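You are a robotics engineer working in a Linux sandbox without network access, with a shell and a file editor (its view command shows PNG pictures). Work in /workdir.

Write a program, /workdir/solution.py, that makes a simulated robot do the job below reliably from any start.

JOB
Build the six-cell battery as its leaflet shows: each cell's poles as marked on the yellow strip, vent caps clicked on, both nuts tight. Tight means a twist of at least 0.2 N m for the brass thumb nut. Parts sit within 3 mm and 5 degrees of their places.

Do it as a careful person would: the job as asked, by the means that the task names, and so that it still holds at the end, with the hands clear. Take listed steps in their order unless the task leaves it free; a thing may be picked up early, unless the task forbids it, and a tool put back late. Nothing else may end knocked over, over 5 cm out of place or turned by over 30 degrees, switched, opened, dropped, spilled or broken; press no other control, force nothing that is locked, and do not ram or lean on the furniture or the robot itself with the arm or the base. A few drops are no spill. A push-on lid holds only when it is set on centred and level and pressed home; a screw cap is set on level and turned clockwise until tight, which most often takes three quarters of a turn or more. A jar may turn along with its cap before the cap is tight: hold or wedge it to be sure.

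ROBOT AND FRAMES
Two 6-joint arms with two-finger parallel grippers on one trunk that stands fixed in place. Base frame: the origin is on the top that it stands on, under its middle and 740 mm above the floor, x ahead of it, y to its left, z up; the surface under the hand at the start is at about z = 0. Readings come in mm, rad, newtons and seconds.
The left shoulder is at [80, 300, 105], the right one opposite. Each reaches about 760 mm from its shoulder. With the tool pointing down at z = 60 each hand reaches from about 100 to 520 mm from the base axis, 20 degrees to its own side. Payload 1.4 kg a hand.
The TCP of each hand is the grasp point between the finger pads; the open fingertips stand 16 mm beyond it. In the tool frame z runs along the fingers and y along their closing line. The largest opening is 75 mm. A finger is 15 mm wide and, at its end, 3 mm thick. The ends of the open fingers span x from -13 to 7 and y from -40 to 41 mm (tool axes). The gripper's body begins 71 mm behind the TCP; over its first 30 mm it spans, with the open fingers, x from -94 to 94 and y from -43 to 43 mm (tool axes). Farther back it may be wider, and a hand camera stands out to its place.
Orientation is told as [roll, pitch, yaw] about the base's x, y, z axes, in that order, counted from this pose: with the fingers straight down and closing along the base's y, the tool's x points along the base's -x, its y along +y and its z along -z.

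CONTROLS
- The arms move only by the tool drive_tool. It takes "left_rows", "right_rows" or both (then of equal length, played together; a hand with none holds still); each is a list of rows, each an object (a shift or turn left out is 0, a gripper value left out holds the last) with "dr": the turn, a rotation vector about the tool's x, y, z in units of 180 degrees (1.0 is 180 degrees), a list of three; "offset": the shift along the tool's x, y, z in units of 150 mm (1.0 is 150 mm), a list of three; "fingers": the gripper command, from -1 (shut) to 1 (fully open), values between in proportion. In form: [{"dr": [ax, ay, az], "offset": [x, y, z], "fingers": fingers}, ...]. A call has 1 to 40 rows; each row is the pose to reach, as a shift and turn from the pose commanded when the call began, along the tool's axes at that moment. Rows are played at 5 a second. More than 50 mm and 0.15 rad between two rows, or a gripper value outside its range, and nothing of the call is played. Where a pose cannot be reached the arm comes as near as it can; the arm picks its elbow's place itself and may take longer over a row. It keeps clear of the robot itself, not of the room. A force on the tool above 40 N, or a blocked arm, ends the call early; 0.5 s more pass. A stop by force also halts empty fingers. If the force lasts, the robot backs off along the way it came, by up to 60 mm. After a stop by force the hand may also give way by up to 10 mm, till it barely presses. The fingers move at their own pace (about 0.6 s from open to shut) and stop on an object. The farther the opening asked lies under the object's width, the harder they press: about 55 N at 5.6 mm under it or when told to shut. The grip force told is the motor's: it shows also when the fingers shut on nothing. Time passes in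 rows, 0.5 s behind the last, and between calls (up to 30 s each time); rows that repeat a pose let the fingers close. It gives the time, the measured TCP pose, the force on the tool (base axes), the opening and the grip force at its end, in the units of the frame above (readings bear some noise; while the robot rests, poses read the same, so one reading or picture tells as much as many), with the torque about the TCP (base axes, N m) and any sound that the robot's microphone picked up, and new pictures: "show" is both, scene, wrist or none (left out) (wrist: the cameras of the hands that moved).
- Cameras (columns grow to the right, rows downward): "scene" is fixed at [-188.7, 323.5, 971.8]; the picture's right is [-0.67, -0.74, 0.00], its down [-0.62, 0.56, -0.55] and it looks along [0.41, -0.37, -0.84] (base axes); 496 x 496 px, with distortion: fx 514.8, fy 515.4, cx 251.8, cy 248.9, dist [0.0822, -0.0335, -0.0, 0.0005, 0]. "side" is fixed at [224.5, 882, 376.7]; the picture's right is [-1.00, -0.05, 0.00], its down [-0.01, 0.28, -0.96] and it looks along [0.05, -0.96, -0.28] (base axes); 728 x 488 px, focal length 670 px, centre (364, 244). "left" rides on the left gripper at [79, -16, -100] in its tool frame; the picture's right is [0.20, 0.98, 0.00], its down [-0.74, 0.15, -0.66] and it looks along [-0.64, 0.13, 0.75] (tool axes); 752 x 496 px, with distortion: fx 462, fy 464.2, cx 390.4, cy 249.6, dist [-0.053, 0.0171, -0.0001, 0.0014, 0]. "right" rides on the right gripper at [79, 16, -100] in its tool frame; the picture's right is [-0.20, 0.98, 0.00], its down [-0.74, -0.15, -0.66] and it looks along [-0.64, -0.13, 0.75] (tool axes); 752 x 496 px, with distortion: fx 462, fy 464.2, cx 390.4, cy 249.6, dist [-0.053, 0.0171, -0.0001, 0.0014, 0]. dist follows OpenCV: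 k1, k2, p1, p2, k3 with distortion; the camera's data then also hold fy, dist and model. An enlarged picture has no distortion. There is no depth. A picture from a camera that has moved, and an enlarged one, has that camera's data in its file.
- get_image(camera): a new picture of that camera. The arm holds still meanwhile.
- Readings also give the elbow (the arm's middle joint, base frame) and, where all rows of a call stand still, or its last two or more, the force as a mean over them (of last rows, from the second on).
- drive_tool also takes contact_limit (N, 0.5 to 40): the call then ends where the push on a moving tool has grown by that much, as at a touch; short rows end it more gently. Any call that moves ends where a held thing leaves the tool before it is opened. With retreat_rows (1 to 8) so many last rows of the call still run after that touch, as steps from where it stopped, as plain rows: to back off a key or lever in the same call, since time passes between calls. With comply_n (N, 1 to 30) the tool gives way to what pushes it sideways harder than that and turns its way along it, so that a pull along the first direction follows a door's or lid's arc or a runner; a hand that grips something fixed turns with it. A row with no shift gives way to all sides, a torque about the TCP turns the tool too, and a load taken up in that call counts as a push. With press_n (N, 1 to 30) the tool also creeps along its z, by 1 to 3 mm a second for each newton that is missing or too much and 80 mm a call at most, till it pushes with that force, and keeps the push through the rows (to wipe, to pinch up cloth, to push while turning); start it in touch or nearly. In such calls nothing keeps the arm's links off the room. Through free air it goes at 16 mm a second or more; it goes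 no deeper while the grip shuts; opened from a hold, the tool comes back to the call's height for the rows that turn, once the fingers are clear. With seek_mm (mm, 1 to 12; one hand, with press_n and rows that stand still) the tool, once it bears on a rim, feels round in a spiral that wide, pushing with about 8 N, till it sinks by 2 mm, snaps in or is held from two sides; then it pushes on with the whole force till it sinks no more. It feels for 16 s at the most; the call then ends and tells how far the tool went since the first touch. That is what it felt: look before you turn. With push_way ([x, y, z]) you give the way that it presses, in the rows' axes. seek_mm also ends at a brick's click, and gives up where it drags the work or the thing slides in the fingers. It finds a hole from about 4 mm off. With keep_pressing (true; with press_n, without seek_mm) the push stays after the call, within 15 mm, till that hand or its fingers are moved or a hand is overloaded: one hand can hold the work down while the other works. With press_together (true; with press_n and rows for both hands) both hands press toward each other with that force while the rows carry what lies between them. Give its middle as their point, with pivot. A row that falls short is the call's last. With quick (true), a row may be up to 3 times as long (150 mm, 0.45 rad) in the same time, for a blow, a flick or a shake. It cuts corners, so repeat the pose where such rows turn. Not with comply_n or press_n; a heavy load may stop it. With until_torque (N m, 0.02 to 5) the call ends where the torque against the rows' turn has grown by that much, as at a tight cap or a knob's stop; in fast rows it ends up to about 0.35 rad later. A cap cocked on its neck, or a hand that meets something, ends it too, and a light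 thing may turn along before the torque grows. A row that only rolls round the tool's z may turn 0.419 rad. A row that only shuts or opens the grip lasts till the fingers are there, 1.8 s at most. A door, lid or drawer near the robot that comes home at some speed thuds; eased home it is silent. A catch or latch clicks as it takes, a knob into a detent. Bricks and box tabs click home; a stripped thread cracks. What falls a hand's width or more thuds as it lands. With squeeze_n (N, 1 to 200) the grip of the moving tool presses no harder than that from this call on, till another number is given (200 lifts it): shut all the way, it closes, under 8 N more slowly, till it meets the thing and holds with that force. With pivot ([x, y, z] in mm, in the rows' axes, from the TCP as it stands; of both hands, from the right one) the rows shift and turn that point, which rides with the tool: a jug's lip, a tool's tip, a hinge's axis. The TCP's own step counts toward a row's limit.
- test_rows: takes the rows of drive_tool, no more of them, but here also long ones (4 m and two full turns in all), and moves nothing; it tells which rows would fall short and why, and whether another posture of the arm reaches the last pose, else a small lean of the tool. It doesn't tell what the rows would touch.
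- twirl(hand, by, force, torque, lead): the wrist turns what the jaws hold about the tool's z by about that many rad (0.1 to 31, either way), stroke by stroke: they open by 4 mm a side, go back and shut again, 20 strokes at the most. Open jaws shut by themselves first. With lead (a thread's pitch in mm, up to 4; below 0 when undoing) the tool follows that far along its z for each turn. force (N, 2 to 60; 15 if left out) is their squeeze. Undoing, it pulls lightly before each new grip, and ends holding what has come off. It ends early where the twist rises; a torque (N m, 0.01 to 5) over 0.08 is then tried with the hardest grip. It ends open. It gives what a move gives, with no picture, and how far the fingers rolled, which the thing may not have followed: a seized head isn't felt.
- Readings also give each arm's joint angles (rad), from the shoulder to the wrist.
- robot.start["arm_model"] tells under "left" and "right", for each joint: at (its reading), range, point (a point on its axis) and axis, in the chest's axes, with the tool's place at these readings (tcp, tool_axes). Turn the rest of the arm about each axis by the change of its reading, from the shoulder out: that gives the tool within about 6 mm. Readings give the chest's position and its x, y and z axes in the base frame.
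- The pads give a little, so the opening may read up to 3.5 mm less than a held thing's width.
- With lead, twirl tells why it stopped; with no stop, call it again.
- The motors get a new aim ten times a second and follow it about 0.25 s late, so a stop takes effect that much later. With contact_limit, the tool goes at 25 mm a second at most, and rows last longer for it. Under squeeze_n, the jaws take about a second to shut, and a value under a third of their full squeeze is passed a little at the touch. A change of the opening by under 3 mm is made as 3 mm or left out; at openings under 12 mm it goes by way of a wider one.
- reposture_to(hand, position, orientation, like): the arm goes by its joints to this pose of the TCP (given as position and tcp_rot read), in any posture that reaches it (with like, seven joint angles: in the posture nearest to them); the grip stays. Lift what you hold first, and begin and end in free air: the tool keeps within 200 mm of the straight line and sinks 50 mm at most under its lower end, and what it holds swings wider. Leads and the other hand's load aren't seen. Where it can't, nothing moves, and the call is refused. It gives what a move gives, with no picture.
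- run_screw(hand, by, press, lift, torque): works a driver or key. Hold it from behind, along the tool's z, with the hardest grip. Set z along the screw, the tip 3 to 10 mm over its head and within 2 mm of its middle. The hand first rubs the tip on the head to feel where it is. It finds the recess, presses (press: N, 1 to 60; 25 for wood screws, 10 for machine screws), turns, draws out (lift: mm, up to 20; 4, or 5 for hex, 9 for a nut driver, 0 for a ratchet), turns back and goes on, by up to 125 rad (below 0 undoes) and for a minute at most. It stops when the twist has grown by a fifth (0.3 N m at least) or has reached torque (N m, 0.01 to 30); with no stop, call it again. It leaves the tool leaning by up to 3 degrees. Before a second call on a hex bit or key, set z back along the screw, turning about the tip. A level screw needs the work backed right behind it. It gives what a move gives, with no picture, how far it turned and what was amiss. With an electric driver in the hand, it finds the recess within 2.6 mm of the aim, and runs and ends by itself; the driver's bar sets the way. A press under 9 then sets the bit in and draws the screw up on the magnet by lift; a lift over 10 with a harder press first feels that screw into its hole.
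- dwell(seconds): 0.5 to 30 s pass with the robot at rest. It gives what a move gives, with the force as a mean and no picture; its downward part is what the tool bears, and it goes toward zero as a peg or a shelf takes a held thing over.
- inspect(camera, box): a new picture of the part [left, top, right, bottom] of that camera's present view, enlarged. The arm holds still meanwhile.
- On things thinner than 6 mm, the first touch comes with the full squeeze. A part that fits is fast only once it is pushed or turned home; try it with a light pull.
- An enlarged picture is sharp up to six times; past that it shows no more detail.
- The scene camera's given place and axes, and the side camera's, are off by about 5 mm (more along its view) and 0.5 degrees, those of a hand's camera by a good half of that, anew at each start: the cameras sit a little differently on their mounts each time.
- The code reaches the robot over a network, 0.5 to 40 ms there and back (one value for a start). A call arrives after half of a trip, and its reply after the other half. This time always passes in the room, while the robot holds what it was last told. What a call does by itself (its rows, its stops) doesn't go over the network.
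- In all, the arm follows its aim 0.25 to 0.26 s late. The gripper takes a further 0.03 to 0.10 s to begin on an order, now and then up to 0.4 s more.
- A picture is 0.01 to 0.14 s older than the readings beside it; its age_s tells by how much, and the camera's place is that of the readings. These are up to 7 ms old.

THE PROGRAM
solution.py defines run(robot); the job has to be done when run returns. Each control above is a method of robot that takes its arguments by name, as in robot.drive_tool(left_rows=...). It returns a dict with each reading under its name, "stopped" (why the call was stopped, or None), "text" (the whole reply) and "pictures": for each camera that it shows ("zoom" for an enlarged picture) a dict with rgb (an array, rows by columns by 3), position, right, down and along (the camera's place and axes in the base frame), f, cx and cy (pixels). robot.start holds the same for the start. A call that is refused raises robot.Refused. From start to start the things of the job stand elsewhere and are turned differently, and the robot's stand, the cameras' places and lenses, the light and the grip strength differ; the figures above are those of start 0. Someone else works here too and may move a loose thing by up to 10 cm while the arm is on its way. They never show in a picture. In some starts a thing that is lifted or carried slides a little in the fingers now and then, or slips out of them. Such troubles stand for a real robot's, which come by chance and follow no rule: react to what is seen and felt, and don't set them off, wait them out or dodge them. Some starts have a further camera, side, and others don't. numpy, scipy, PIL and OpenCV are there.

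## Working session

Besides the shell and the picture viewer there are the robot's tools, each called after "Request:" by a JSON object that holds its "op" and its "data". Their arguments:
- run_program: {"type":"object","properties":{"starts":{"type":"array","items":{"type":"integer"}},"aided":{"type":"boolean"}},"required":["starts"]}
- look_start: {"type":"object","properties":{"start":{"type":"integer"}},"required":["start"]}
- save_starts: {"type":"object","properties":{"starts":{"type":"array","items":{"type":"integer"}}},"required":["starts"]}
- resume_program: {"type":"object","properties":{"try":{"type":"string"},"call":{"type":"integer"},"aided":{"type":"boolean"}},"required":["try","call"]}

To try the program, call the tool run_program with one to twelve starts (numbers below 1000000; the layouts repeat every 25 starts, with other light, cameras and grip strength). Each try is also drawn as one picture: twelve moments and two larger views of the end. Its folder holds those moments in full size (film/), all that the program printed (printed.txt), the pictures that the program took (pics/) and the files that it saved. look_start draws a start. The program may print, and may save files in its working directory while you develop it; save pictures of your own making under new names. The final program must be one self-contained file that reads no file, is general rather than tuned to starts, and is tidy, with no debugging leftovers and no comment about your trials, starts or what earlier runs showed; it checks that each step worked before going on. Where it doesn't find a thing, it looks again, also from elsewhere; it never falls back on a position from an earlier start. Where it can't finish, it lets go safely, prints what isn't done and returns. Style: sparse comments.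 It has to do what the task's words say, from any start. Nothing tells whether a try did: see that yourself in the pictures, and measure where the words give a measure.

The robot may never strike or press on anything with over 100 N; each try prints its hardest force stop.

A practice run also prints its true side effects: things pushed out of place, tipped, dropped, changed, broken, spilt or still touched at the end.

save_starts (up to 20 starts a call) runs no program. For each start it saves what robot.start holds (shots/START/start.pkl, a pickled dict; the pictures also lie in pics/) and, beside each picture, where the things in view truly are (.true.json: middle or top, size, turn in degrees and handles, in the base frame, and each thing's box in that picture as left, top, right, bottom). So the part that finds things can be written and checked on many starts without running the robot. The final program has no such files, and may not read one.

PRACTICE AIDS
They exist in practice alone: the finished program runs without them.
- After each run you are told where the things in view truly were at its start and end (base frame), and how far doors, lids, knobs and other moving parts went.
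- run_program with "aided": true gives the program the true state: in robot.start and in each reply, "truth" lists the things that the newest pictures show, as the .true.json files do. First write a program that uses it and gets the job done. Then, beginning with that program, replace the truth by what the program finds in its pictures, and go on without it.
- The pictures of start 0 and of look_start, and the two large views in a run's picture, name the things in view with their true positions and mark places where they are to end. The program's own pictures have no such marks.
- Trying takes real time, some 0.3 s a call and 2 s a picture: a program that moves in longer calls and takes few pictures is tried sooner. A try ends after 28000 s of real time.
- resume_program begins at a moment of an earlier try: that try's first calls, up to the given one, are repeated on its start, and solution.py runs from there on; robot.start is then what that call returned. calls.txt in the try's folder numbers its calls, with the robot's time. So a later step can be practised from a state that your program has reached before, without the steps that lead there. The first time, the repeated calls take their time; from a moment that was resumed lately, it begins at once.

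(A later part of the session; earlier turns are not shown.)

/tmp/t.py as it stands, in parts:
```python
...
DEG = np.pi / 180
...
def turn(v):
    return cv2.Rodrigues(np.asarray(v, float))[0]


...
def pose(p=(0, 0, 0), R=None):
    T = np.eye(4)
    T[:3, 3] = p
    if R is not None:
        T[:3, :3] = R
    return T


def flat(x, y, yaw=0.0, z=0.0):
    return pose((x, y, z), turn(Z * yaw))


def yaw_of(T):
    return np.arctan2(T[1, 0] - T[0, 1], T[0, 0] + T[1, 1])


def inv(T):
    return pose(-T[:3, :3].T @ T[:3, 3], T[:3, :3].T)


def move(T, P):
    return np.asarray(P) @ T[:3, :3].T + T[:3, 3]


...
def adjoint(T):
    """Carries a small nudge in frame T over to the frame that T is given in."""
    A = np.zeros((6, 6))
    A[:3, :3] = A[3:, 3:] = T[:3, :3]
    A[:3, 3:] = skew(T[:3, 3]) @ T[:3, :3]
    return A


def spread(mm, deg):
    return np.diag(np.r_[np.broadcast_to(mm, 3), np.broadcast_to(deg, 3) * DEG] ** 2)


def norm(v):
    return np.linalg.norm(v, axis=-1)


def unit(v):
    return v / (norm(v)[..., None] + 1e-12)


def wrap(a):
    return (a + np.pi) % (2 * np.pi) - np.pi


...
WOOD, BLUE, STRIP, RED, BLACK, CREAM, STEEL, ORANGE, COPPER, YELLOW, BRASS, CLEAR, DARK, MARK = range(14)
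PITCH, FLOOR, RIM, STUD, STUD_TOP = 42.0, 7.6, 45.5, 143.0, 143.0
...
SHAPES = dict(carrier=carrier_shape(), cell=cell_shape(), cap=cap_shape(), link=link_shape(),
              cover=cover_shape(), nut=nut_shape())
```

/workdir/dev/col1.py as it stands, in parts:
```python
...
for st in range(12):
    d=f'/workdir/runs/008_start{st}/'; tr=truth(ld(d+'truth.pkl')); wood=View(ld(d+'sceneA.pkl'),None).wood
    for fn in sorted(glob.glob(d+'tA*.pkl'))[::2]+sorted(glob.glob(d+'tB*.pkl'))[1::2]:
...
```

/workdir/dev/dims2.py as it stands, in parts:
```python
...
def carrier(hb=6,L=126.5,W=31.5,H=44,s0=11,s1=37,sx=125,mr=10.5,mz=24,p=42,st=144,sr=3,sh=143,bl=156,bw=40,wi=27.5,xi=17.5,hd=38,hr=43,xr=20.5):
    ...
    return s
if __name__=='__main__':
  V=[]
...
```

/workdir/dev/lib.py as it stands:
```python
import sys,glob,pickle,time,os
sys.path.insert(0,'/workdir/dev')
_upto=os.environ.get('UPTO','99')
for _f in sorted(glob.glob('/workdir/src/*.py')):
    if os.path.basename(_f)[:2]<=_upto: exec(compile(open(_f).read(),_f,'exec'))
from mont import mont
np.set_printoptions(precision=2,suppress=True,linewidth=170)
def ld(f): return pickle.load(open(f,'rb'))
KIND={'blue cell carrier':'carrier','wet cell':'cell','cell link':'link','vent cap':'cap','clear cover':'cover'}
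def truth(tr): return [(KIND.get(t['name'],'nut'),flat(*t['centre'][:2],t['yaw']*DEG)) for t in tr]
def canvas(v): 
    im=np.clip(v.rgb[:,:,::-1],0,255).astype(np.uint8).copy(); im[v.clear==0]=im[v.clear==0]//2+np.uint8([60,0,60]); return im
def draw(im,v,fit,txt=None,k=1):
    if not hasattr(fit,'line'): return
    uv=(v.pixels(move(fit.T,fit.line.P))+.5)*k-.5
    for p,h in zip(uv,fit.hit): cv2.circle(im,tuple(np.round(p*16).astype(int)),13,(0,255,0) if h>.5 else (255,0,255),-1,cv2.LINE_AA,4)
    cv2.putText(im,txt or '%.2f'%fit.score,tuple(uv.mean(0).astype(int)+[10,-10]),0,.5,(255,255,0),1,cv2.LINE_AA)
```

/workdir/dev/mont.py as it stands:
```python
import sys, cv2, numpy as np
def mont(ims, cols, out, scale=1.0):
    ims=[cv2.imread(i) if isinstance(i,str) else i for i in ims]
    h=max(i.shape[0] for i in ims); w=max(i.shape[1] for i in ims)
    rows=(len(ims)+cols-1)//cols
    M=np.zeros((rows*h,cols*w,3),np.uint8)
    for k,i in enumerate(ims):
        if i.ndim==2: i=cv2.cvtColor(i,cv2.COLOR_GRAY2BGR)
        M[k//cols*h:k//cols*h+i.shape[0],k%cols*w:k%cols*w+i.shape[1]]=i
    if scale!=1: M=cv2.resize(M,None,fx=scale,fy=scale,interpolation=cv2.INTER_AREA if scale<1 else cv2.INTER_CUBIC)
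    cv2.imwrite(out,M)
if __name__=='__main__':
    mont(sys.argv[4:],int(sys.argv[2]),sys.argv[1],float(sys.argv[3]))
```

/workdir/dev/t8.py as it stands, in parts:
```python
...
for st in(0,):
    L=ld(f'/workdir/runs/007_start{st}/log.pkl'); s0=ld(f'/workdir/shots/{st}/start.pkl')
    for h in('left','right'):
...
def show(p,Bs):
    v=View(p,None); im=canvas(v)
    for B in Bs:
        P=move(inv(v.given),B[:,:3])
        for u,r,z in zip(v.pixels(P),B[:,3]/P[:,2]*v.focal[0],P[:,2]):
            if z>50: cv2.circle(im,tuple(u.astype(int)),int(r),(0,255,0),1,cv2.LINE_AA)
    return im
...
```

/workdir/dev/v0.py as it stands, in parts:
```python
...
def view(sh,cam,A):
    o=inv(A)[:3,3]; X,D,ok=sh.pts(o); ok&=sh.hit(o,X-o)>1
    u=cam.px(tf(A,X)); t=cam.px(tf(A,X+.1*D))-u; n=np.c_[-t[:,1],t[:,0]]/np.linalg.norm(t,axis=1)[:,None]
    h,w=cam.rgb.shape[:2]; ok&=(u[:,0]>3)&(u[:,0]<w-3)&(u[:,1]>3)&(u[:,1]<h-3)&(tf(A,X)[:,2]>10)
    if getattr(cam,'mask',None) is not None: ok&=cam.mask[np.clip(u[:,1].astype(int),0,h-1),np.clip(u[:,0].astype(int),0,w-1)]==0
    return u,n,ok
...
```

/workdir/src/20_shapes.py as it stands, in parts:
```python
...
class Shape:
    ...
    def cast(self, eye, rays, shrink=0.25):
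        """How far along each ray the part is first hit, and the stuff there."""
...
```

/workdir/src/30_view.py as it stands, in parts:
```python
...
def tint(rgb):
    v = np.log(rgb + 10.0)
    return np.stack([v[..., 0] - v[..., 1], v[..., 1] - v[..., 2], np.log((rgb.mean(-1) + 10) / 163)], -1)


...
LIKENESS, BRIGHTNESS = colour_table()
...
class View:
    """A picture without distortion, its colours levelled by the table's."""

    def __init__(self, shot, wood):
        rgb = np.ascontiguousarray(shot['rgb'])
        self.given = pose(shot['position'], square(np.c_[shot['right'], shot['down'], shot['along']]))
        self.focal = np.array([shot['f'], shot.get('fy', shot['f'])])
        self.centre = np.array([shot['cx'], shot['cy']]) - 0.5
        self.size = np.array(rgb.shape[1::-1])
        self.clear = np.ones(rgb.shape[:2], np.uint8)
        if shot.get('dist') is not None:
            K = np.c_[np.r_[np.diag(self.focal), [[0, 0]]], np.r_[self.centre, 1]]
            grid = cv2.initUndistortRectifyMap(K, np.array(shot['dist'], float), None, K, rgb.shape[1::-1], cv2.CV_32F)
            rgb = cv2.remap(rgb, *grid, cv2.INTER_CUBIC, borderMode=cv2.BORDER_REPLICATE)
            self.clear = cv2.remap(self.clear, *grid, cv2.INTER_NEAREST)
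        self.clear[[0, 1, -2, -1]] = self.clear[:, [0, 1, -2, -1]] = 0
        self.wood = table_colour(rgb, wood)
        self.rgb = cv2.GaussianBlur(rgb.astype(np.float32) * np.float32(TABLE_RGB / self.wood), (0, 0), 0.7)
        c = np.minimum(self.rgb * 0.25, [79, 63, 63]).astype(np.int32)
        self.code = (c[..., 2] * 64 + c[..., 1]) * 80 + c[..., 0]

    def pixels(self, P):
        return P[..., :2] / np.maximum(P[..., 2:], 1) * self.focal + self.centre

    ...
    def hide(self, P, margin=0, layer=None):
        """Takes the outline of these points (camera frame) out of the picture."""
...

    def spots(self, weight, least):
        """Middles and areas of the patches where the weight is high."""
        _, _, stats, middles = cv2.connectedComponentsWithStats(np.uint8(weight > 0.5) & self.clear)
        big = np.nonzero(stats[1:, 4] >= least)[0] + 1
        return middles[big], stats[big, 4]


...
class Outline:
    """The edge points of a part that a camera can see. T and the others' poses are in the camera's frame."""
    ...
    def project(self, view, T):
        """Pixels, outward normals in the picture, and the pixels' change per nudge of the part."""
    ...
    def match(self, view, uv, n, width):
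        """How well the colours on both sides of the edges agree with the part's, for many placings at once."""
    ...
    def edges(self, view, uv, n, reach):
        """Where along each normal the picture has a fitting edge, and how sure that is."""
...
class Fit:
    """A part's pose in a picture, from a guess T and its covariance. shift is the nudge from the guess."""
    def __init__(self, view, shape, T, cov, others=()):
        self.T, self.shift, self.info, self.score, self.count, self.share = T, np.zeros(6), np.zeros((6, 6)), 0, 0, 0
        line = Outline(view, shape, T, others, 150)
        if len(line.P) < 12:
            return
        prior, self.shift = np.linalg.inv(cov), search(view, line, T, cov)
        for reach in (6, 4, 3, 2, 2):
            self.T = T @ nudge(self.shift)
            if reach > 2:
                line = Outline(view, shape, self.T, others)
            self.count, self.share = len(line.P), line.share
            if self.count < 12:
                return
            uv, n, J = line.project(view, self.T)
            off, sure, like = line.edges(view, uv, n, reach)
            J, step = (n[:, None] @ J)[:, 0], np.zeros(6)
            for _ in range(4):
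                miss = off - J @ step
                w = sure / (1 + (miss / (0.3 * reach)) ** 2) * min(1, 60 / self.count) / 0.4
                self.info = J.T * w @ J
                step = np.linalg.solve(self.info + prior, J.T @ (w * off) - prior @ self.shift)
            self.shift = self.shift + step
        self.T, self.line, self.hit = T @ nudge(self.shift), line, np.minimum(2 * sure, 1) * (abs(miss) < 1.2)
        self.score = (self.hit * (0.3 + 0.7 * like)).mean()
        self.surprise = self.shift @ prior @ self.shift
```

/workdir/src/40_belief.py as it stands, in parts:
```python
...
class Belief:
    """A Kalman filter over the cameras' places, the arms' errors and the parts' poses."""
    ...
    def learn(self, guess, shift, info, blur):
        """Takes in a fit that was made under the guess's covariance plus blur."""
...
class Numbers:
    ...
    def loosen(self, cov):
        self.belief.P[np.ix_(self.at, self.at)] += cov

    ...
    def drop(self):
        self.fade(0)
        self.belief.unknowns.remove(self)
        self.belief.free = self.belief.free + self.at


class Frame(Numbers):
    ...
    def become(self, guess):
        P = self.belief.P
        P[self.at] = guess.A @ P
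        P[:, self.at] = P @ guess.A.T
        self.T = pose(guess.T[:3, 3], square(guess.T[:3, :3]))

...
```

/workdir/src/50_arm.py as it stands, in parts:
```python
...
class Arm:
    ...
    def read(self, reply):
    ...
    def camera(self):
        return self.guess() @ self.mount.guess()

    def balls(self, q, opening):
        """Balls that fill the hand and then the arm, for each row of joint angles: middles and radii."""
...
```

```bash
cd /workdir; cat > src/60_world.py <<'E'


# ---------------------------------------------------------------- the table and what stands on it

COUNT = dict(leaflet=1, carrier=1, cell=6, cover=1, link=5, cap=6, nut=2)
WEIGHT = dict(cell=1.5, cover=0.8, link=0.2, cap=0.02, nut=0.5)
# To find a part: its telling stuff, the least area of that (mm2), turns to try, how far to look round it, in what steps.
CLUES = dict(leaflet=(PAPER, 9000, np.arange(-24, 25, 8), (70, 130), 14), carrier=(BLUE, 2500, np.arange(0, 180, 8), (100, 20), 10),
             cell=(RED, 120, np.arange(0, 360, 20), (8, 8), 4), cover=(BLACK, 450, np.arange(0, 180, 9), (30, 6), 6),
             link=(ORANGE, 90, np.arange(0, 180, 15), (5, 5), 2.5), cap=(YELLOW, 60, [0], (4, 4), 2),
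             nut=(BRASS, 100, [0], (8, 8), 2))
BLUR = spread(0.1, 0.1)


def corners(box):
    return np.array([(x, y, z) for x in box[[0, 3]] for y in box[[1, 4]] for z in box[[2, 5]]])


def resting(mm, deg):
    return spread((*np.broadcast_to(mm, 2), 0.05), (0.05, 0.05, deg))


class Thing(Frame):
    """A part. Its pose counts from its holder: a hand, another part, or (None) the table."""

    def __init__(self, belief, kind, T, cov):
        super().__init__(belief, T, cov)
        self.kind, self.shape, self.holder, self.lost, self.fit = kind, SHAPES[kind], None, False, None

    def guess(self):
        return super().guess() if self.holder is None else self.holder.guess() @ super().guess()

    def where(self):
        return self.T if self.holder is None else self.holder.where() @ self.T

    def pass_to(self, holder):
        self.become(self.guess() if holder is None else holder.guess().inv() @ self.guess())
        self.holder = holder


class Floor:
    """Which squares of the table have been seen bare, or covered by something that is no part."""
    STEP, ORIGIN = 10.0, np.array([-90.0, -900])

    def __init__(self):
        self.grid = np.dstack([np.moveaxis(np.indices((88, 180)), 0, -1) * self.STEP + self.ORIGIN, np.zeros((88, 180))])
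        self.votes, self.searched = np.zeros((88, 180)), np.zeros((88, 180), bool)
        self.height, self.lo, self.hi = np.zeros((88, 180)), np.array([-999, -450.0]), np.array([600, 450.0])

    def at(self, layer, P):
        i = np.clip(np.rint((P[..., :2] - self.ORIGIN) / self.STEP), 0, np.array(layer.shape) - 1).astype(int)
        return layer[i[..., 0], i[..., 1]]

    def take(self, view, eye, unhidden):
        P = move(inv(eye), self.grid)
        uv, coarse = view.pixels(P), norm(P) / view.focal[0]
        seen = (P[..., 2] > 30) & (view.at(unhidden, uv) > 0) & (norm(P) < 4 * eye[2, 3]) & (coarse < 6)
        t = tint(view.at(view.rgb, uv))
        wood = (abs(t[..., 0] - 0.225) < 0.06) & (abs(t[..., 1] - 0.47) < 0.115) & (t[..., 2] > -1.1)
        self.votes = np.clip(self.votes + seen * np.where(wood, 1.5, -1), -2, 3)
        self.searched |= seen & (coarse < 1.4)

    def survey(self):
        """The table's bounds, beyond which walls may stand, and the heights to keep above."""
        bare = cv2.morphologyEx(np.uint8(self.votes > 0), cv2.MORPH_OPEN, np.ones((3, 3)))
        _, patch, stats, _ = cv2.connectedComponentsWithStats(cv2.dilate(bare, np.ones((7, 7))))
        bare = bare & (stats[patch, 4] > 500)
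        if bare.sum() > 500:
            xs, ys = np.nonzero(bare.sum(1) > 7)[0], np.nonzero(bare.sum(0) > 7)[0]
            self.lo[1], self.hi = self.grid[0, ys[0], 1] - 4, self.grid[xs[-1], ys[-1], :2] + 4
        inside = ((self.grid[..., :2] > self.lo + 15) & (self.grid[..., :2] < self.hi - 15)).all(-1)
        covered = np.uint8(inside & (self.votes < 0) & (self.grid[..., 0] > 180))
        solid = cv2.morphologyEx(covered, cv2.MORPH_OPEN, np.ones((5, 5)))
        self.height = np.where(solid, 100 + 20 * cv2.distanceTransform(solid, cv2.DIST_L2, 3), 0)
        self.apart = cv2.distanceTransform(1 - solid, cv2.DIST_L2, 5) * self.STEP - 5
        self.height = cv2.dilate(self.height, np.ones((9, 9)))


class World:
    def __init__(self, belief):
        self.belief, self.things, self.floor = belief, [], Floor()
        self.strip, self.marks = 0.0, np.zeros((2, 6))

    def all(self, kind):
        return [t for t in self.things if t.kind == kind and not t.lost]

    def loose(self, kind):
        return [t for t in self.all(kind) if t.holder is None]

    def shown(self):
        return [t for t in self.things if not t.lost and not getattr(t.holder, 'lost', False)]

    def forget(self, thing):
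        thing.lost = True
        if thing.kind != 'carrier':
            self.things.remove(thing)
            thing.drop()

    def others(self, eye, but=None):
        return [(t.shape, inv(eye) @ t.where()) for t in self.shown() if t is not but]

    def fit(self, view, camera, thing, extra=BLUR):
        eye = camera()
        guess = eye.inv() @ thing.guess()
        fit = Fit(view, thing.shape, guess.T, self.belief.cov(guess) + extra, self.others(eye.T, thing))
        fit.guess, fit.good = guess, fit.score > 0.52 and fit.count >= 20 and fit.surprise < 40
        return fit

    def accept(self, thing, fit):
        self.belief.learn(fit.guess, fit.shift, fit.info, BLUR)
        thing.fit = fit

    def see(self, view, camera, most=9, wanted=()):
        """Fits the known things that show. Returns those that fitted and those that are plainly not there."""
        eye, sizes = inv(camera().T), {}
        for thing in self.shown():
            thing.fit = None
            uv = view.pixels(move(eye @ thing.where(), thing.shape.edges[::5, :3]))
            shows = view.at(view.clear, uv) > 0
            if shows.mean() > 0.1 and (thing.kind != 'leaflet' or view.fixed):
                sizes[thing] = norm(np.ptp(uv[shows], axis=0)) * (1.5 if thing.kind == 'carrier' else 1)
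        chosen = sorted(sizes, key=lambda t: (t not in wanted, -sizes[t]))[:most]
        good, failed = [], []
        for thing in sorted(chosen, key=lambda t: (t.kind == 'leaflet', -sizes[t])):
            if sizes[thing] > 14:
                fit = self.fit(view, camera, thing)
                (good if fit.good else failed).append(thing)
                if fit.good:
                    self.accept(thing, fit)
        gone = []
        for thing in failed:
            fit = self.fit(view, camera, thing)
            if not fit.good and fit.share > 0.3 and not isinstance(thing.holder, Thing):
                wider = resting(7, 8 if thing.shape.size < 100 else 3) if thing.holder is None else spread(3, 8)
                wide = self.fit(view, camera, thing, wider + BLUR)
                if wide.good and wide.score > max(0.6, fit.score + 0.1):
                    thing.loosen(wider)
                    fit = wide
            if fit.good:
                self.accept(thing, fit)
                good.append(thing)
            elif fit.share > 0.5 and fit.score < 0.36 and sizes[thing] > 20:
                gone.append(thing)
        return good, gone

    def find(self, view, camera, kinds):
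        """Looks for parts that aren't known yet, wherever their colour shows."""
        found = []
        for kind in kinds:
            stuff, least = CLUES[kind][:2]
            weight = view.like(stuff)
            if kind in ('leaflet', 'carrier'):
                weight = cv2.morphologyEx(weight, cv2.MORPH_CLOSE, np.ones((5, 5)))
            for uv, area in sorted(zip(*view.spots(weight, 12)), key=lambda spot: -spot[1])[:14]:
                eye, ray = camera().T, view.rays(uv)
                down = -(eye[:3, :3] @ ray)[2]
                far = (eye[2, 3] - SHAPES[kind].key[2]) / max(down, 1e-3)
                place, area = move(eye, ray * far), area * (far / view.focal[0]) ** 2
                if down < 0.25 or far < 40 or area < least or norm(place[:2]) > 950 or place[0] > 740:
                    continue
                if kind != 'leaflet' and (far > 1.6 * view.focal[0] * (1 + SHAPES[kind].size / 40) or area > 25 * least):
                    continue
                hits = [shape.cast(inv(T)[:3, 3], ray[None] @ T[:3, :3], -1.5) for shape, T in self.others(eye)]
                if any(d[0] < far + (400 if s[0] == stuff else 8) for d, s in hits):
                    continue
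                thing = self.try_out(view, camera, kind, place)
                if thing:
                    found.append(thing)
                    if COUNT[kind] == 1:
                        break
        return found

    def try_out(self, view, camera, kind, place):
        shape, (yaws, reach, step) = SHAPES[kind], CLUES[kind][2:]
        eye = camera().T
        near = [(s, T) for s, T in self.others(eye) if norm(np.cross(unit(move(inv(eye), place)), move(T, s.middle))) < s.size + shape.size]
        shifts = np.mgrid[-reach[0]:reach[0] + 1:step, -reach[1]:reach[1] + 1:step].reshape(2, -1).T
        rest, tries = pose(R=turn(Y * 29 * DEG * (kind == 'leaflet'))), []
        for yaw in yaws:
            T = flat(0, 0, yaw * DEG)
            T[:2, 3] = (place - move(T @ rest, shape.key))[:2]
            line = Outline(view, shape, inv(eye) @ T @ rest, near, 100, cut=False)
            if len(line.P) > 15:
                uv, n, _ = line.project(view, inv(eye) @ T @ rest)
                spots = view.pixels(move(inv(eye) @ T, move(rest, line.P) + np.c_[shifts, 0 * shifts[:, 0]][:, None]))
                score = line.match(view, spots, n, max(1.5, 0.6 * step * view.focal[0] / norm(place - eye[:3, 3])))
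                tries += [(score[i], T @ flat(*shifts[i]) @ rest) for i in np.argsort(-score)[:1 + (shape.size > 100)]]
        cov = resting(1.2 * step, 0.6 * np.diff(yaws)[0] if len(yaws) > 1 else 0.1)
        if kind == 'leaflet':
            cov = adjoint(inv(rest)) @ (cov + spread(0, (0, 1, 0))) @ adjoint(inv(rest)).T
        thing, best = Thing(self.belief, kind, np.eye(4), cov), None
        tries = [T for score, T in sorted(tries, key=lambda t: -t[0])[:3 if shape.size > 100 else 2] if score > 0.4]
        while tries:
            thing.T = tries.pop(0)
            fit = self.fit(view, camera, thing)
            if fit.good and fit.share > 0.45 and fit.score > (best[0].score + 0.01 if best else 0.62):
                best = fit, thing.T
                if kind == 'carrier':
                    tries += [eye @ fit.T @ flat(k * PITCH, 0) for k in (-1, 1)]
        if best is None:
            return thing.drop()
        fit, thing.T = best
        self.accept(thing, fit)
        return self.enter(thing)

    def enter(self, thing):
        """Adds a newly found part; a known one that it overlaps, or one too many, must have been moved."""
        same = [t for t in self.things if t.kind == thing.kind]
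        if same and thing.kind == 'carrier':
            flip = flat(0, 0, np.pi * (same[0].T[:2, 0] @ thing.T[:2, 0] < 0))
            same[0].become(thing.guess() @ flip)
            same[0].lost, same[0].fit = False, thing.fit
            thing.drop()
            return same[0]
        stale = sorted((t for t in same if t.holder is None and t.fit is None), key=lambda t: norm(t.T[:2, 3] - thing.T[:2, 3]))
        if stale and (len(same) >= COUNT[thing.kind] or norm(stale[0].T[:2, 3] - thing.T[:2, 3]) < 0.9 * min(thing.shape.hi - thing.shape.lo)):
            self.forget(stale[0])
        self.things.append(thing)
        return thing

    def map(self, view, eye):
        unhidden = view.clear.copy()
        for thing in self.shown():
            T, shape = inv(eye) @ thing.where(), thing.shape
            for box in shape.hull if thing.kind in ('carrier', 'cover') else [np.r_[shape.lo, shape.hi]]:
                view.hide(move(T, corners(box)), 3, unhidden)
        self.floor.take(view, eye, unhidden)

    def read_strip(self, view, eye, carrier):
        """Counts on which long side the yellow strip shows, and which of its marks are red."""
        ring = 7.6 * np.array([(1, 0, 1), (1, 0, -1), (-1, 0, 1), (-1, 0, -1)]) / 2 ** 0.5
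        xs = (np.arange(6) - 2.5) * PITCH
        for k, side in enumerate((-1, 1)):
            marks = np.c_[xs, np.full(6, 31.6 * side), np.full(6, 25.3)]
            P = move(inv(eye) @ carrier.where(), marks[:, None] + np.r_[ring, 16 * np.array([X, -X])])
            rays = unit(P).reshape(-1, 3)
            depth = np.min([s.cast(inv(T)[:3, 3], rays @ T[:3, :3])[0] for s, T in self.others(eye)], 0).reshape(6, 6)
            facing = -side * unit(P) @ (inv(eye) @ carrier.where())[:3, 1]
            uv = view.pixels(P)
            shows = (depth > norm(P) - 2) & (view.at(view.clear, uv) > 0) & (facing * view.focal[0] / norm(P) > 0.2)
            like = lambda stuff: shows * LIKENESS[stuff, view.at(view.code, uv)]
            t = tint(view.at(view.rgb, uv))
            yellow = shows * np.clip((t[..., 1] - 0.5) * 4, -1, 1)
            self.strip -= side * yellow[:, 4:].sum()
            self.marks[k] += (shows * np.clip((t[..., 0] - 0.5) * 4, -1, 1))[:, :4].sum(1) * (yellow[:, 4:].sum() > 0)
E
sed -i 's/            like = lambda stuff: shows \* LIKENESS\[stuff, view.at(view.code, uv)\]\n//' src/60_world.py
python3 - <<'E'
p='/workdir/src/60_world.py'; s=open(p).read()
s=s.replace("            like = lambda stuff: shows * LIKENESS[stuff, view.at(view.code, uv)]\n","")
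open(p,'w').write(s)
p='/workdir/src/30_view.py'; s=open(p).read()
s=s.replace("    def __init__(self, shot, wood):\n        rgb = np.ascontiguousarray(shot['rgb'])\n","    def __init__(self, shot, wood, fixed=False):\n        rgb, self.fixed = np.ascontiguousarray(shot['rgb']), fixed\n")
s=s.replace("    def spots(self","""    def hide_balls(self, P, radii):
        for (u, v), z, r in zip(self.pixels(P), P[:, 2], radii):
            if z > 60 and abs(u) + abs(v) < 9000:
                cv2.circle(self.clear, (int(u), int(v)), int(r * self.focal[0] / z), 0, -1)

    def spots(self""")
s=s.replace("self.count, self.share = T, np.zeros(6), np.zeros((6, 6)), 0, 0, 0\n","self.count, self.share = T, np.zeros(6), np.zeros((6, 6)), 0, 0, 0\n        self.surprise = 0\n")
open(p,'w').write(s)
E
cd dev; cat > t9.py <<'E'
from lib import *
ims=[]; maps=[]
def floorpic(W):
    F=W.floor; F.survey(); im=np.full(F.votes.shape+(3,),128,np.uint8); im[F.votes>0]=(150,200,230); im[F.votes<0]=(60,60,60); im[F.apart<0]=(0,0,160); im[(~F.searched)&(F.votes>0)]=(150,200,150)
    im=cv2.resize(im,None,fx=3,fy=3,interpolation=0); px=lambda P:(((P[...,:2]-F.ORIGIN)/10+.5)*3)[...,::-1].astype(np.int32)
    cv2.rectangle(im,tuple(px(np.array([-90,F.lo[1]]))),tuple(px(F.hi)),(255,0,0))
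    for t in W.shown(): cv2.polylines(im,[cv2.convexHull(px(move(t.where(),corners(np.r_[t.shape.lo,t.shape.hi]))))],True,dict(cell=(0,0,255),cap=(0,255,255),link=(0,120,255),nut=(255,0,255)).get(t.kind,(255,255,255)))
    return im[::-1,::-1].copy()
if __name__=='__main__':
  for st in map(int,sys.argv[1:]):
    d=f'/workdir/runs/008_start{st}/'; tr=truth(ld(d+'truth.pkl')); s0=ld(f'/workdir/shots/{st}/start.pkl'); B=Belief(); W=World(B); A=[Arm(B,s0,h) for h in('left','right')]; wood=None; t0=time.time(); eye=None
    for ph in 'AB':
        for fn in [d+f'scene{ph}.pkl']+sorted(glob.glob(d+f't{ph}*.pkl')):
            p=ld(fn); v=View(p,wood,True)
            if eye is None: eye=Frame(B,v.given,spread((5,5,9),.5)); wood=v.wood
            for a in A:
                a.read(p['read']); P,r=a.balls(a.q,37); v.hide_balls(move(inv(eye.T),P[0]),r+10)
            v.hide_balls(move(inv(eye.T),POLE_BALLS[:,:3]),POLE_BALLS[:,3]+5)
            good,gone=W.see(v,eye.guess,30)
            for t in gone: print('   gone',t.kind,t.T[:2,3],fn[-8:]); W.forget(t)
            new=W.find(v,eye.guess,[k for k in COUNT if (COUNT[k]>1 or not W.all(k))]); W.map(v,eye.T)
            for c in W.all('carrier'):
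                if c.fit: W.read_strip(v,eye.T,c)
            for t in new:
                m=[norm(T[:2,3]-t.T[:2,3]) for k,T in tr if k==t.kind]
                if t.kind in('cell','carrier','cover') and min(m)>20: print('   FALSE',t.kind,t.T[:2,3],t.fit.score,fn[-8:])
                if t.kind in('nut','leaflet'): print('   ',t.kind,t.T[:2,3],'%.2f'%t.fit.score,end='')
    E=[]
    for k,T in tr:
        m=[t for t in W.all(k) if norm(T[:2,3]-t.T[:2,3])<20]
        if not m: print('\n   missed',k,T[:2,3],end='')
        else: E.append([*(m[0].T-T)[:2,3],0 if k=='cap' else wrap((yaw_of(m[0].T)-yaw_of(T))*(1 if k=='cell' else 2))/DEG/(1 if k=='cell' else 2)])
    E=np.array(E); print('\n',st,{k:len(W.all(k)) for k in COUNT},'err',E.mean(0),E.std(0),'strip %.0f'%W.strip,W.marks.round(),'%.1fs'%(time.time()-t0)); maps.append(floorpic(W))
  mont(maps,3,'m1.png',1)
E
time python3 t9.py 0 1 2 3 4 5 6 7 8 9 10 11 2>&1 | tr -d '\n' | sed 's/s   /s\n/g'
```

```text
/workdir/dev/t9.py:33: RuntimeWarning: Mean of empty slice.  E=np.array(E); print('\n',st,{k:len(W.all(k)) for k in COUNT},'err',E.mean(0),E.std(0),'strip %.0f'%W.strip,W.marks.round(),'%.1fs'%(time.time()-t0)); maps.append(floorpic(W))
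numpy/_core/_methods.py:144: RuntimeWarning: invalid value encountered in scalar divide  ret = ret.dtype.type(ret / rcount)
numpy/_core/_methods.py:222: RuntimeWarning: Degrees of freedom <= 0 for slice  ret = _var(a, axis=axis, dtype=dtype, out=out, ddof=ddof,
numpy/_core/_methods.py:180: RuntimeWarning: invalid value encountered in divide  arrmean = um.true_divide(arrmean, div, out=arrmean,
numpy/_core/_methods.py:214: RuntimeWarning: invalid value encountered in scalar divide  ret = ret.dtype.type(ret / rcount)/workdir/src/60_world.py:75: RuntimeWarning: overflow encountered in multiply  self.apart = cv2.distanceTransform(1 - solid, cv2.DIST_L2, 5) * self.STEP - 5    leaflet [574.5  -20.54] 0.77   FALSE carrier [ 337.62 -109.24] 0.7135111913112061 eneA.pkl   FALSE cell [260.82 118.73] 0.679038716132242 eneA.pkl   FALSE cell [145.94 180.12] 0.6957734271198962 eneA.pkl   FALSE cell [387.68 105.04] 0.671432736015199 eneA.pkl   FALSE cell [504.74 215.52] 0.6378057558475416 eneA.pkl   FALSE cover [508.08 -42.33] 0.9069910242597302 eneA.pkl   FALSE cell [288.38 201.2 ] 0.7795070460480348 tA01.pkl   gone cell [261.79 117.94] eneB.pkl   FALSE cell [437.37 291.95] 0.6621400735826669 eneB.pkl    nut [375.33 221.85] 0.87   missed carrier [319. -90.]   missed cell [367. 122.]   missed cell [129. 196.]   missed cell [242. 135.]   missed cell [269. 217.]   missed cell [416. 308.]   missed cell [482. 232.]   missed link [ 535. -393.]   missed link [ 227. -106.]   missed link [ 445. -243.]   missed link [ 163. -200.]   missed link [ 272. -395.]   missed cover [484. -23.]   missed cap [ 103. -143.]   missed cap [ 246. -461.]   missed cap [ 565. -313.] 0 {'leaflet': 1, 'carrier': 1, 'cell': 5, 'cover': 1, 'link': 5, 'cap': 6, 'nut': 1} err nan nan strip 66 [[0. 0. 0. 0. 0. 0.] [0. 0. 0.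 0. 0. 0.]] 13.0s
 leaflet [ 542.27 -196.06] 0.83    nut [ 217.53 -112.85] 0.76    nut [ 170.28 -230.7 ] 0.77   missed link [ 194. -489.]   missed cap [ 192. -546.]   missed cap [ 393. -521.]   missed cap [ 501. -519.] 1 {'leaflet': 1, 'carrier': 1, 'cell': 6, 'cover': 1, 'link': 4, 'cap': 6, 'nut': 2} err [ -4.22 -15.13  -0.52] [3.25 2.24 0.44] strip 0 [[0. 0. 0. 0. 0. 0.] [0. 0. 0. 0. 0. 0.]] 8.1s
 leaflet [ 559.7  -275.14] 0.90    nut [ 235.28 -265.29] 0.75    nut [ 179.46 -512.56] 0.69   missed link [ 478. -563.]   missed link [ 388. -549.]   missed link [ 292. -461.]   missed link [ 318. -585.]   missed link [ 497. -448.]   missed cap [ 620. -596.]   missed cap [ 447. -448.]   missed cap [ 184. -600.] 2 {'leaflet': 1, 'carrier': 1, 'cell': 6, 'cover': 1, 'link': 5, 'cap': 6, 'nut': 2} err [15.52 -7.76  0.06] [1.17 1.4  0.37] strip -42 [[  0.   0.   0.   0.   0.   0.] [ -6.   7. -13.   7. -13.   8.]] 9.6s
 leaflet [557.37 -74.81] 0.88    nut [  79.04 -160.39] 0.81    nut [ 262.52 -263.03] 0.83   missed carrier [351. -31.]   missed cell [473. 162.] 3 {'leaflet': 1, 'carrier': 0, 'cell': 5, 'cover': 1, 'link': 5, 'cap': 5, 'nut': 2} err [9.78 0.08 0.47] [2.75 2.68 0.46] strip 0 [[0. 0. 0. 0. 0. 0.] [0. 0. 0. 0. 0. 0.]] 11.2s
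FALSE carrier [354.4  -77.07] 0.7658021880034408 eneA.pkl   FALSE cell [324.45 358.9 ] 0.6848721914668635 eneA.pkl   FALSE cell [458.75 293.63] 0.6630132516366692 eneA.pkl   FALSE cell [560.27 293.21] 0.7602879324810817 eneA.pkl   FALSE cell [497.24 209.59] 0.6299757068435476 eneA.pkl   FALSE cell [406.91 178.82] 0.6438060015750408 eneA.pkl   FALSE cell [199.48  25.69] 0.6460191909550846 eneA.pkl   FALSE cover [466.96 -31.83] 0.9737481345246478 eneA.pkl    nut [268.51 112.03] 0.87   missed carrier [ 354. -104.]   missed cell [324. 335.]   missed cell [407. 152.]   missed cell [498. 184.]   missed cell [198.  -3.]   missed cell [561. 268.]   missed cell [459. 268.]   missed link [ 448. -281.]   missed link [ 188. -490.]   missed link [ 576. -453.]   missed link [121. -41.]   missed link [ 140. -184.]   missed cover [467. -62.]   missed cap [ 528. -411.]   missed cap [ 231. -305.]   missed cap [ 484. -389.] 4 {'leaflet': 0, 'carrier': 1, 'cell': 6, 'cover': 1, 'link': 5, 'cap': 6, 'nut': 1} err nan nan strip 0 [[0. 0. 0. 0. 0. 0.] [0. 0. 0. 0. 0. 0.]] 8.7s
 leaflet [553.2   59.64] 0.74    nut [32.18 98.65] 0.82   missed carrier [370. -11.]   missed link [ 509. -233.]   missed link [ 601. -319.]   missed cap [ 498. -313.] 5 {'leaflet': 1, 'carrier': 0, 'cell': 6, 'cover': 1, 'link': 3, 'cap': 4, 'nut': 1} err [ 5.12  1.87 -0.05] [1.46 1.73 0.45] strip 0 [[0. 0. 0. 0. 0. 0.] [0. 0. 0. 0. 0. 0.]] 13.0s
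 leaflet [ 543.88 -333.61] 0.93    nut [ 130.99 -160.66] 0.75    nut [ 283.73 -684.28] 0.76   missed link [ 144. -391.] 6 {'leaflet': 1, 'carrier': 1, 'cell': 6, 'cover': 1, 'link': 4, 'cap': 5, 'nut': 2} err [  0.01 -12.45  -0.62] [2.26 2.53 0.4 ] strip -56 [[  0.   0.   0.   0.   0.   0.] [-12.  18. -16.  14. -15.  18.]] 10.8s
 leaflet [561.1    3.85] 0.81    nut [320.13 222.82] 0.81    nut [ 453.37 -306.52] 0.84   missed carrier [321.  27.]   missed cell [206.  60.]   missed cell [218. 250.] 7 {'leaflet': 1, 'carrier': 0, 'cell': 4, 'cover': 1, 'link': 5, 'cap': 5, 'nut': 2} err [10.54 -9.99  0.32] [1.68 3.76 0.45] strip 0 [[0. 0. 0. 0. 0. 0.] [0. 0. 0. 0. 0. 0.]] 12.5s
 leaflet [536.2   -6.51] 0.93    nut [414.8  271.69] 0.76   missed carrier [346.  17.]   missed link [ 464. -313.]   missed link [258. -41.]   missed link [ 354. -260.]   missed cap [ 463. -383.]   missed cap [ 371. -203.] 8 {'leaflet': 1, 'carrier': 0, 'cell': 6, 'cover': 1, 'link': 2, 'cap': 4, 'nut': 1} err [-10.55  -9.05  -0.04] [1.8  2.54 0.28] strip 0 [[0. 0. 0. 0. 0. 0.] [0. 0. 0. 0. 0. 0.]] 13.8s
 leaflet [ 538.53 -272.84] 0.88    nut [ 179.75 -341.69] 0.83    nut [ 165.39 -616.38] 0.78   missed cell [322. 119.]   missed cell [186. 116.]   missed cap [ 378. -665.] 9 {'leaflet': 1, 'carrier': 1, 'cell': 4, 'cover': 1, 'link': 5, 'cap': 5, 'nut': 2} err [11.3  -9.37 -0.27] [1.24 2.29 0.4 ] strip 49 [[0. 0. 0. 0. 0. 0.] [0. 0. 0. 0. 0. 0.]] 8.9s
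 leaflet [544.31 -58.6 ] 0.83    nut [246.25  79.64] 0.80    nut [381.9  178.69] 0.84   missed cap [ 172. -413.] 10 {'leaflet': 1, 'carrier': 1, 'cell': 6, 'cover': 1, 'link': 5, 'cap': 5, 'nut': 2} err [10.97 -8.88  0.07] [2.03 3.76 0.64] strip -24 [[ 0.  0.  0.  0.  0.  0.] [-8.  2. -7.  7. -8.  1.]] 10.7s
 leaflet [569.36 -62.51] 0.97    nut [ 259.99 -262.82] 0.77    nut [430.48 152.88] 0.78   missed cell [309. 194.]   missed cap [ 459. -293.] 11 {'leaflet': 1, 'carrier': 1, 'cell': 5, 'cover': 1, 'link': 5, 'cap': 4, 'nut': 2} err [15.71 -2.25 -0.07] [1.89 2.3  0.54] strip -56 [[  0.   0.   0.   0.   0.   0.] [-15.  21. -15.  18. -13.   3.]] 10.6s
real	2m13.047s
user	4m1.849s
sys	0m1.155s
```

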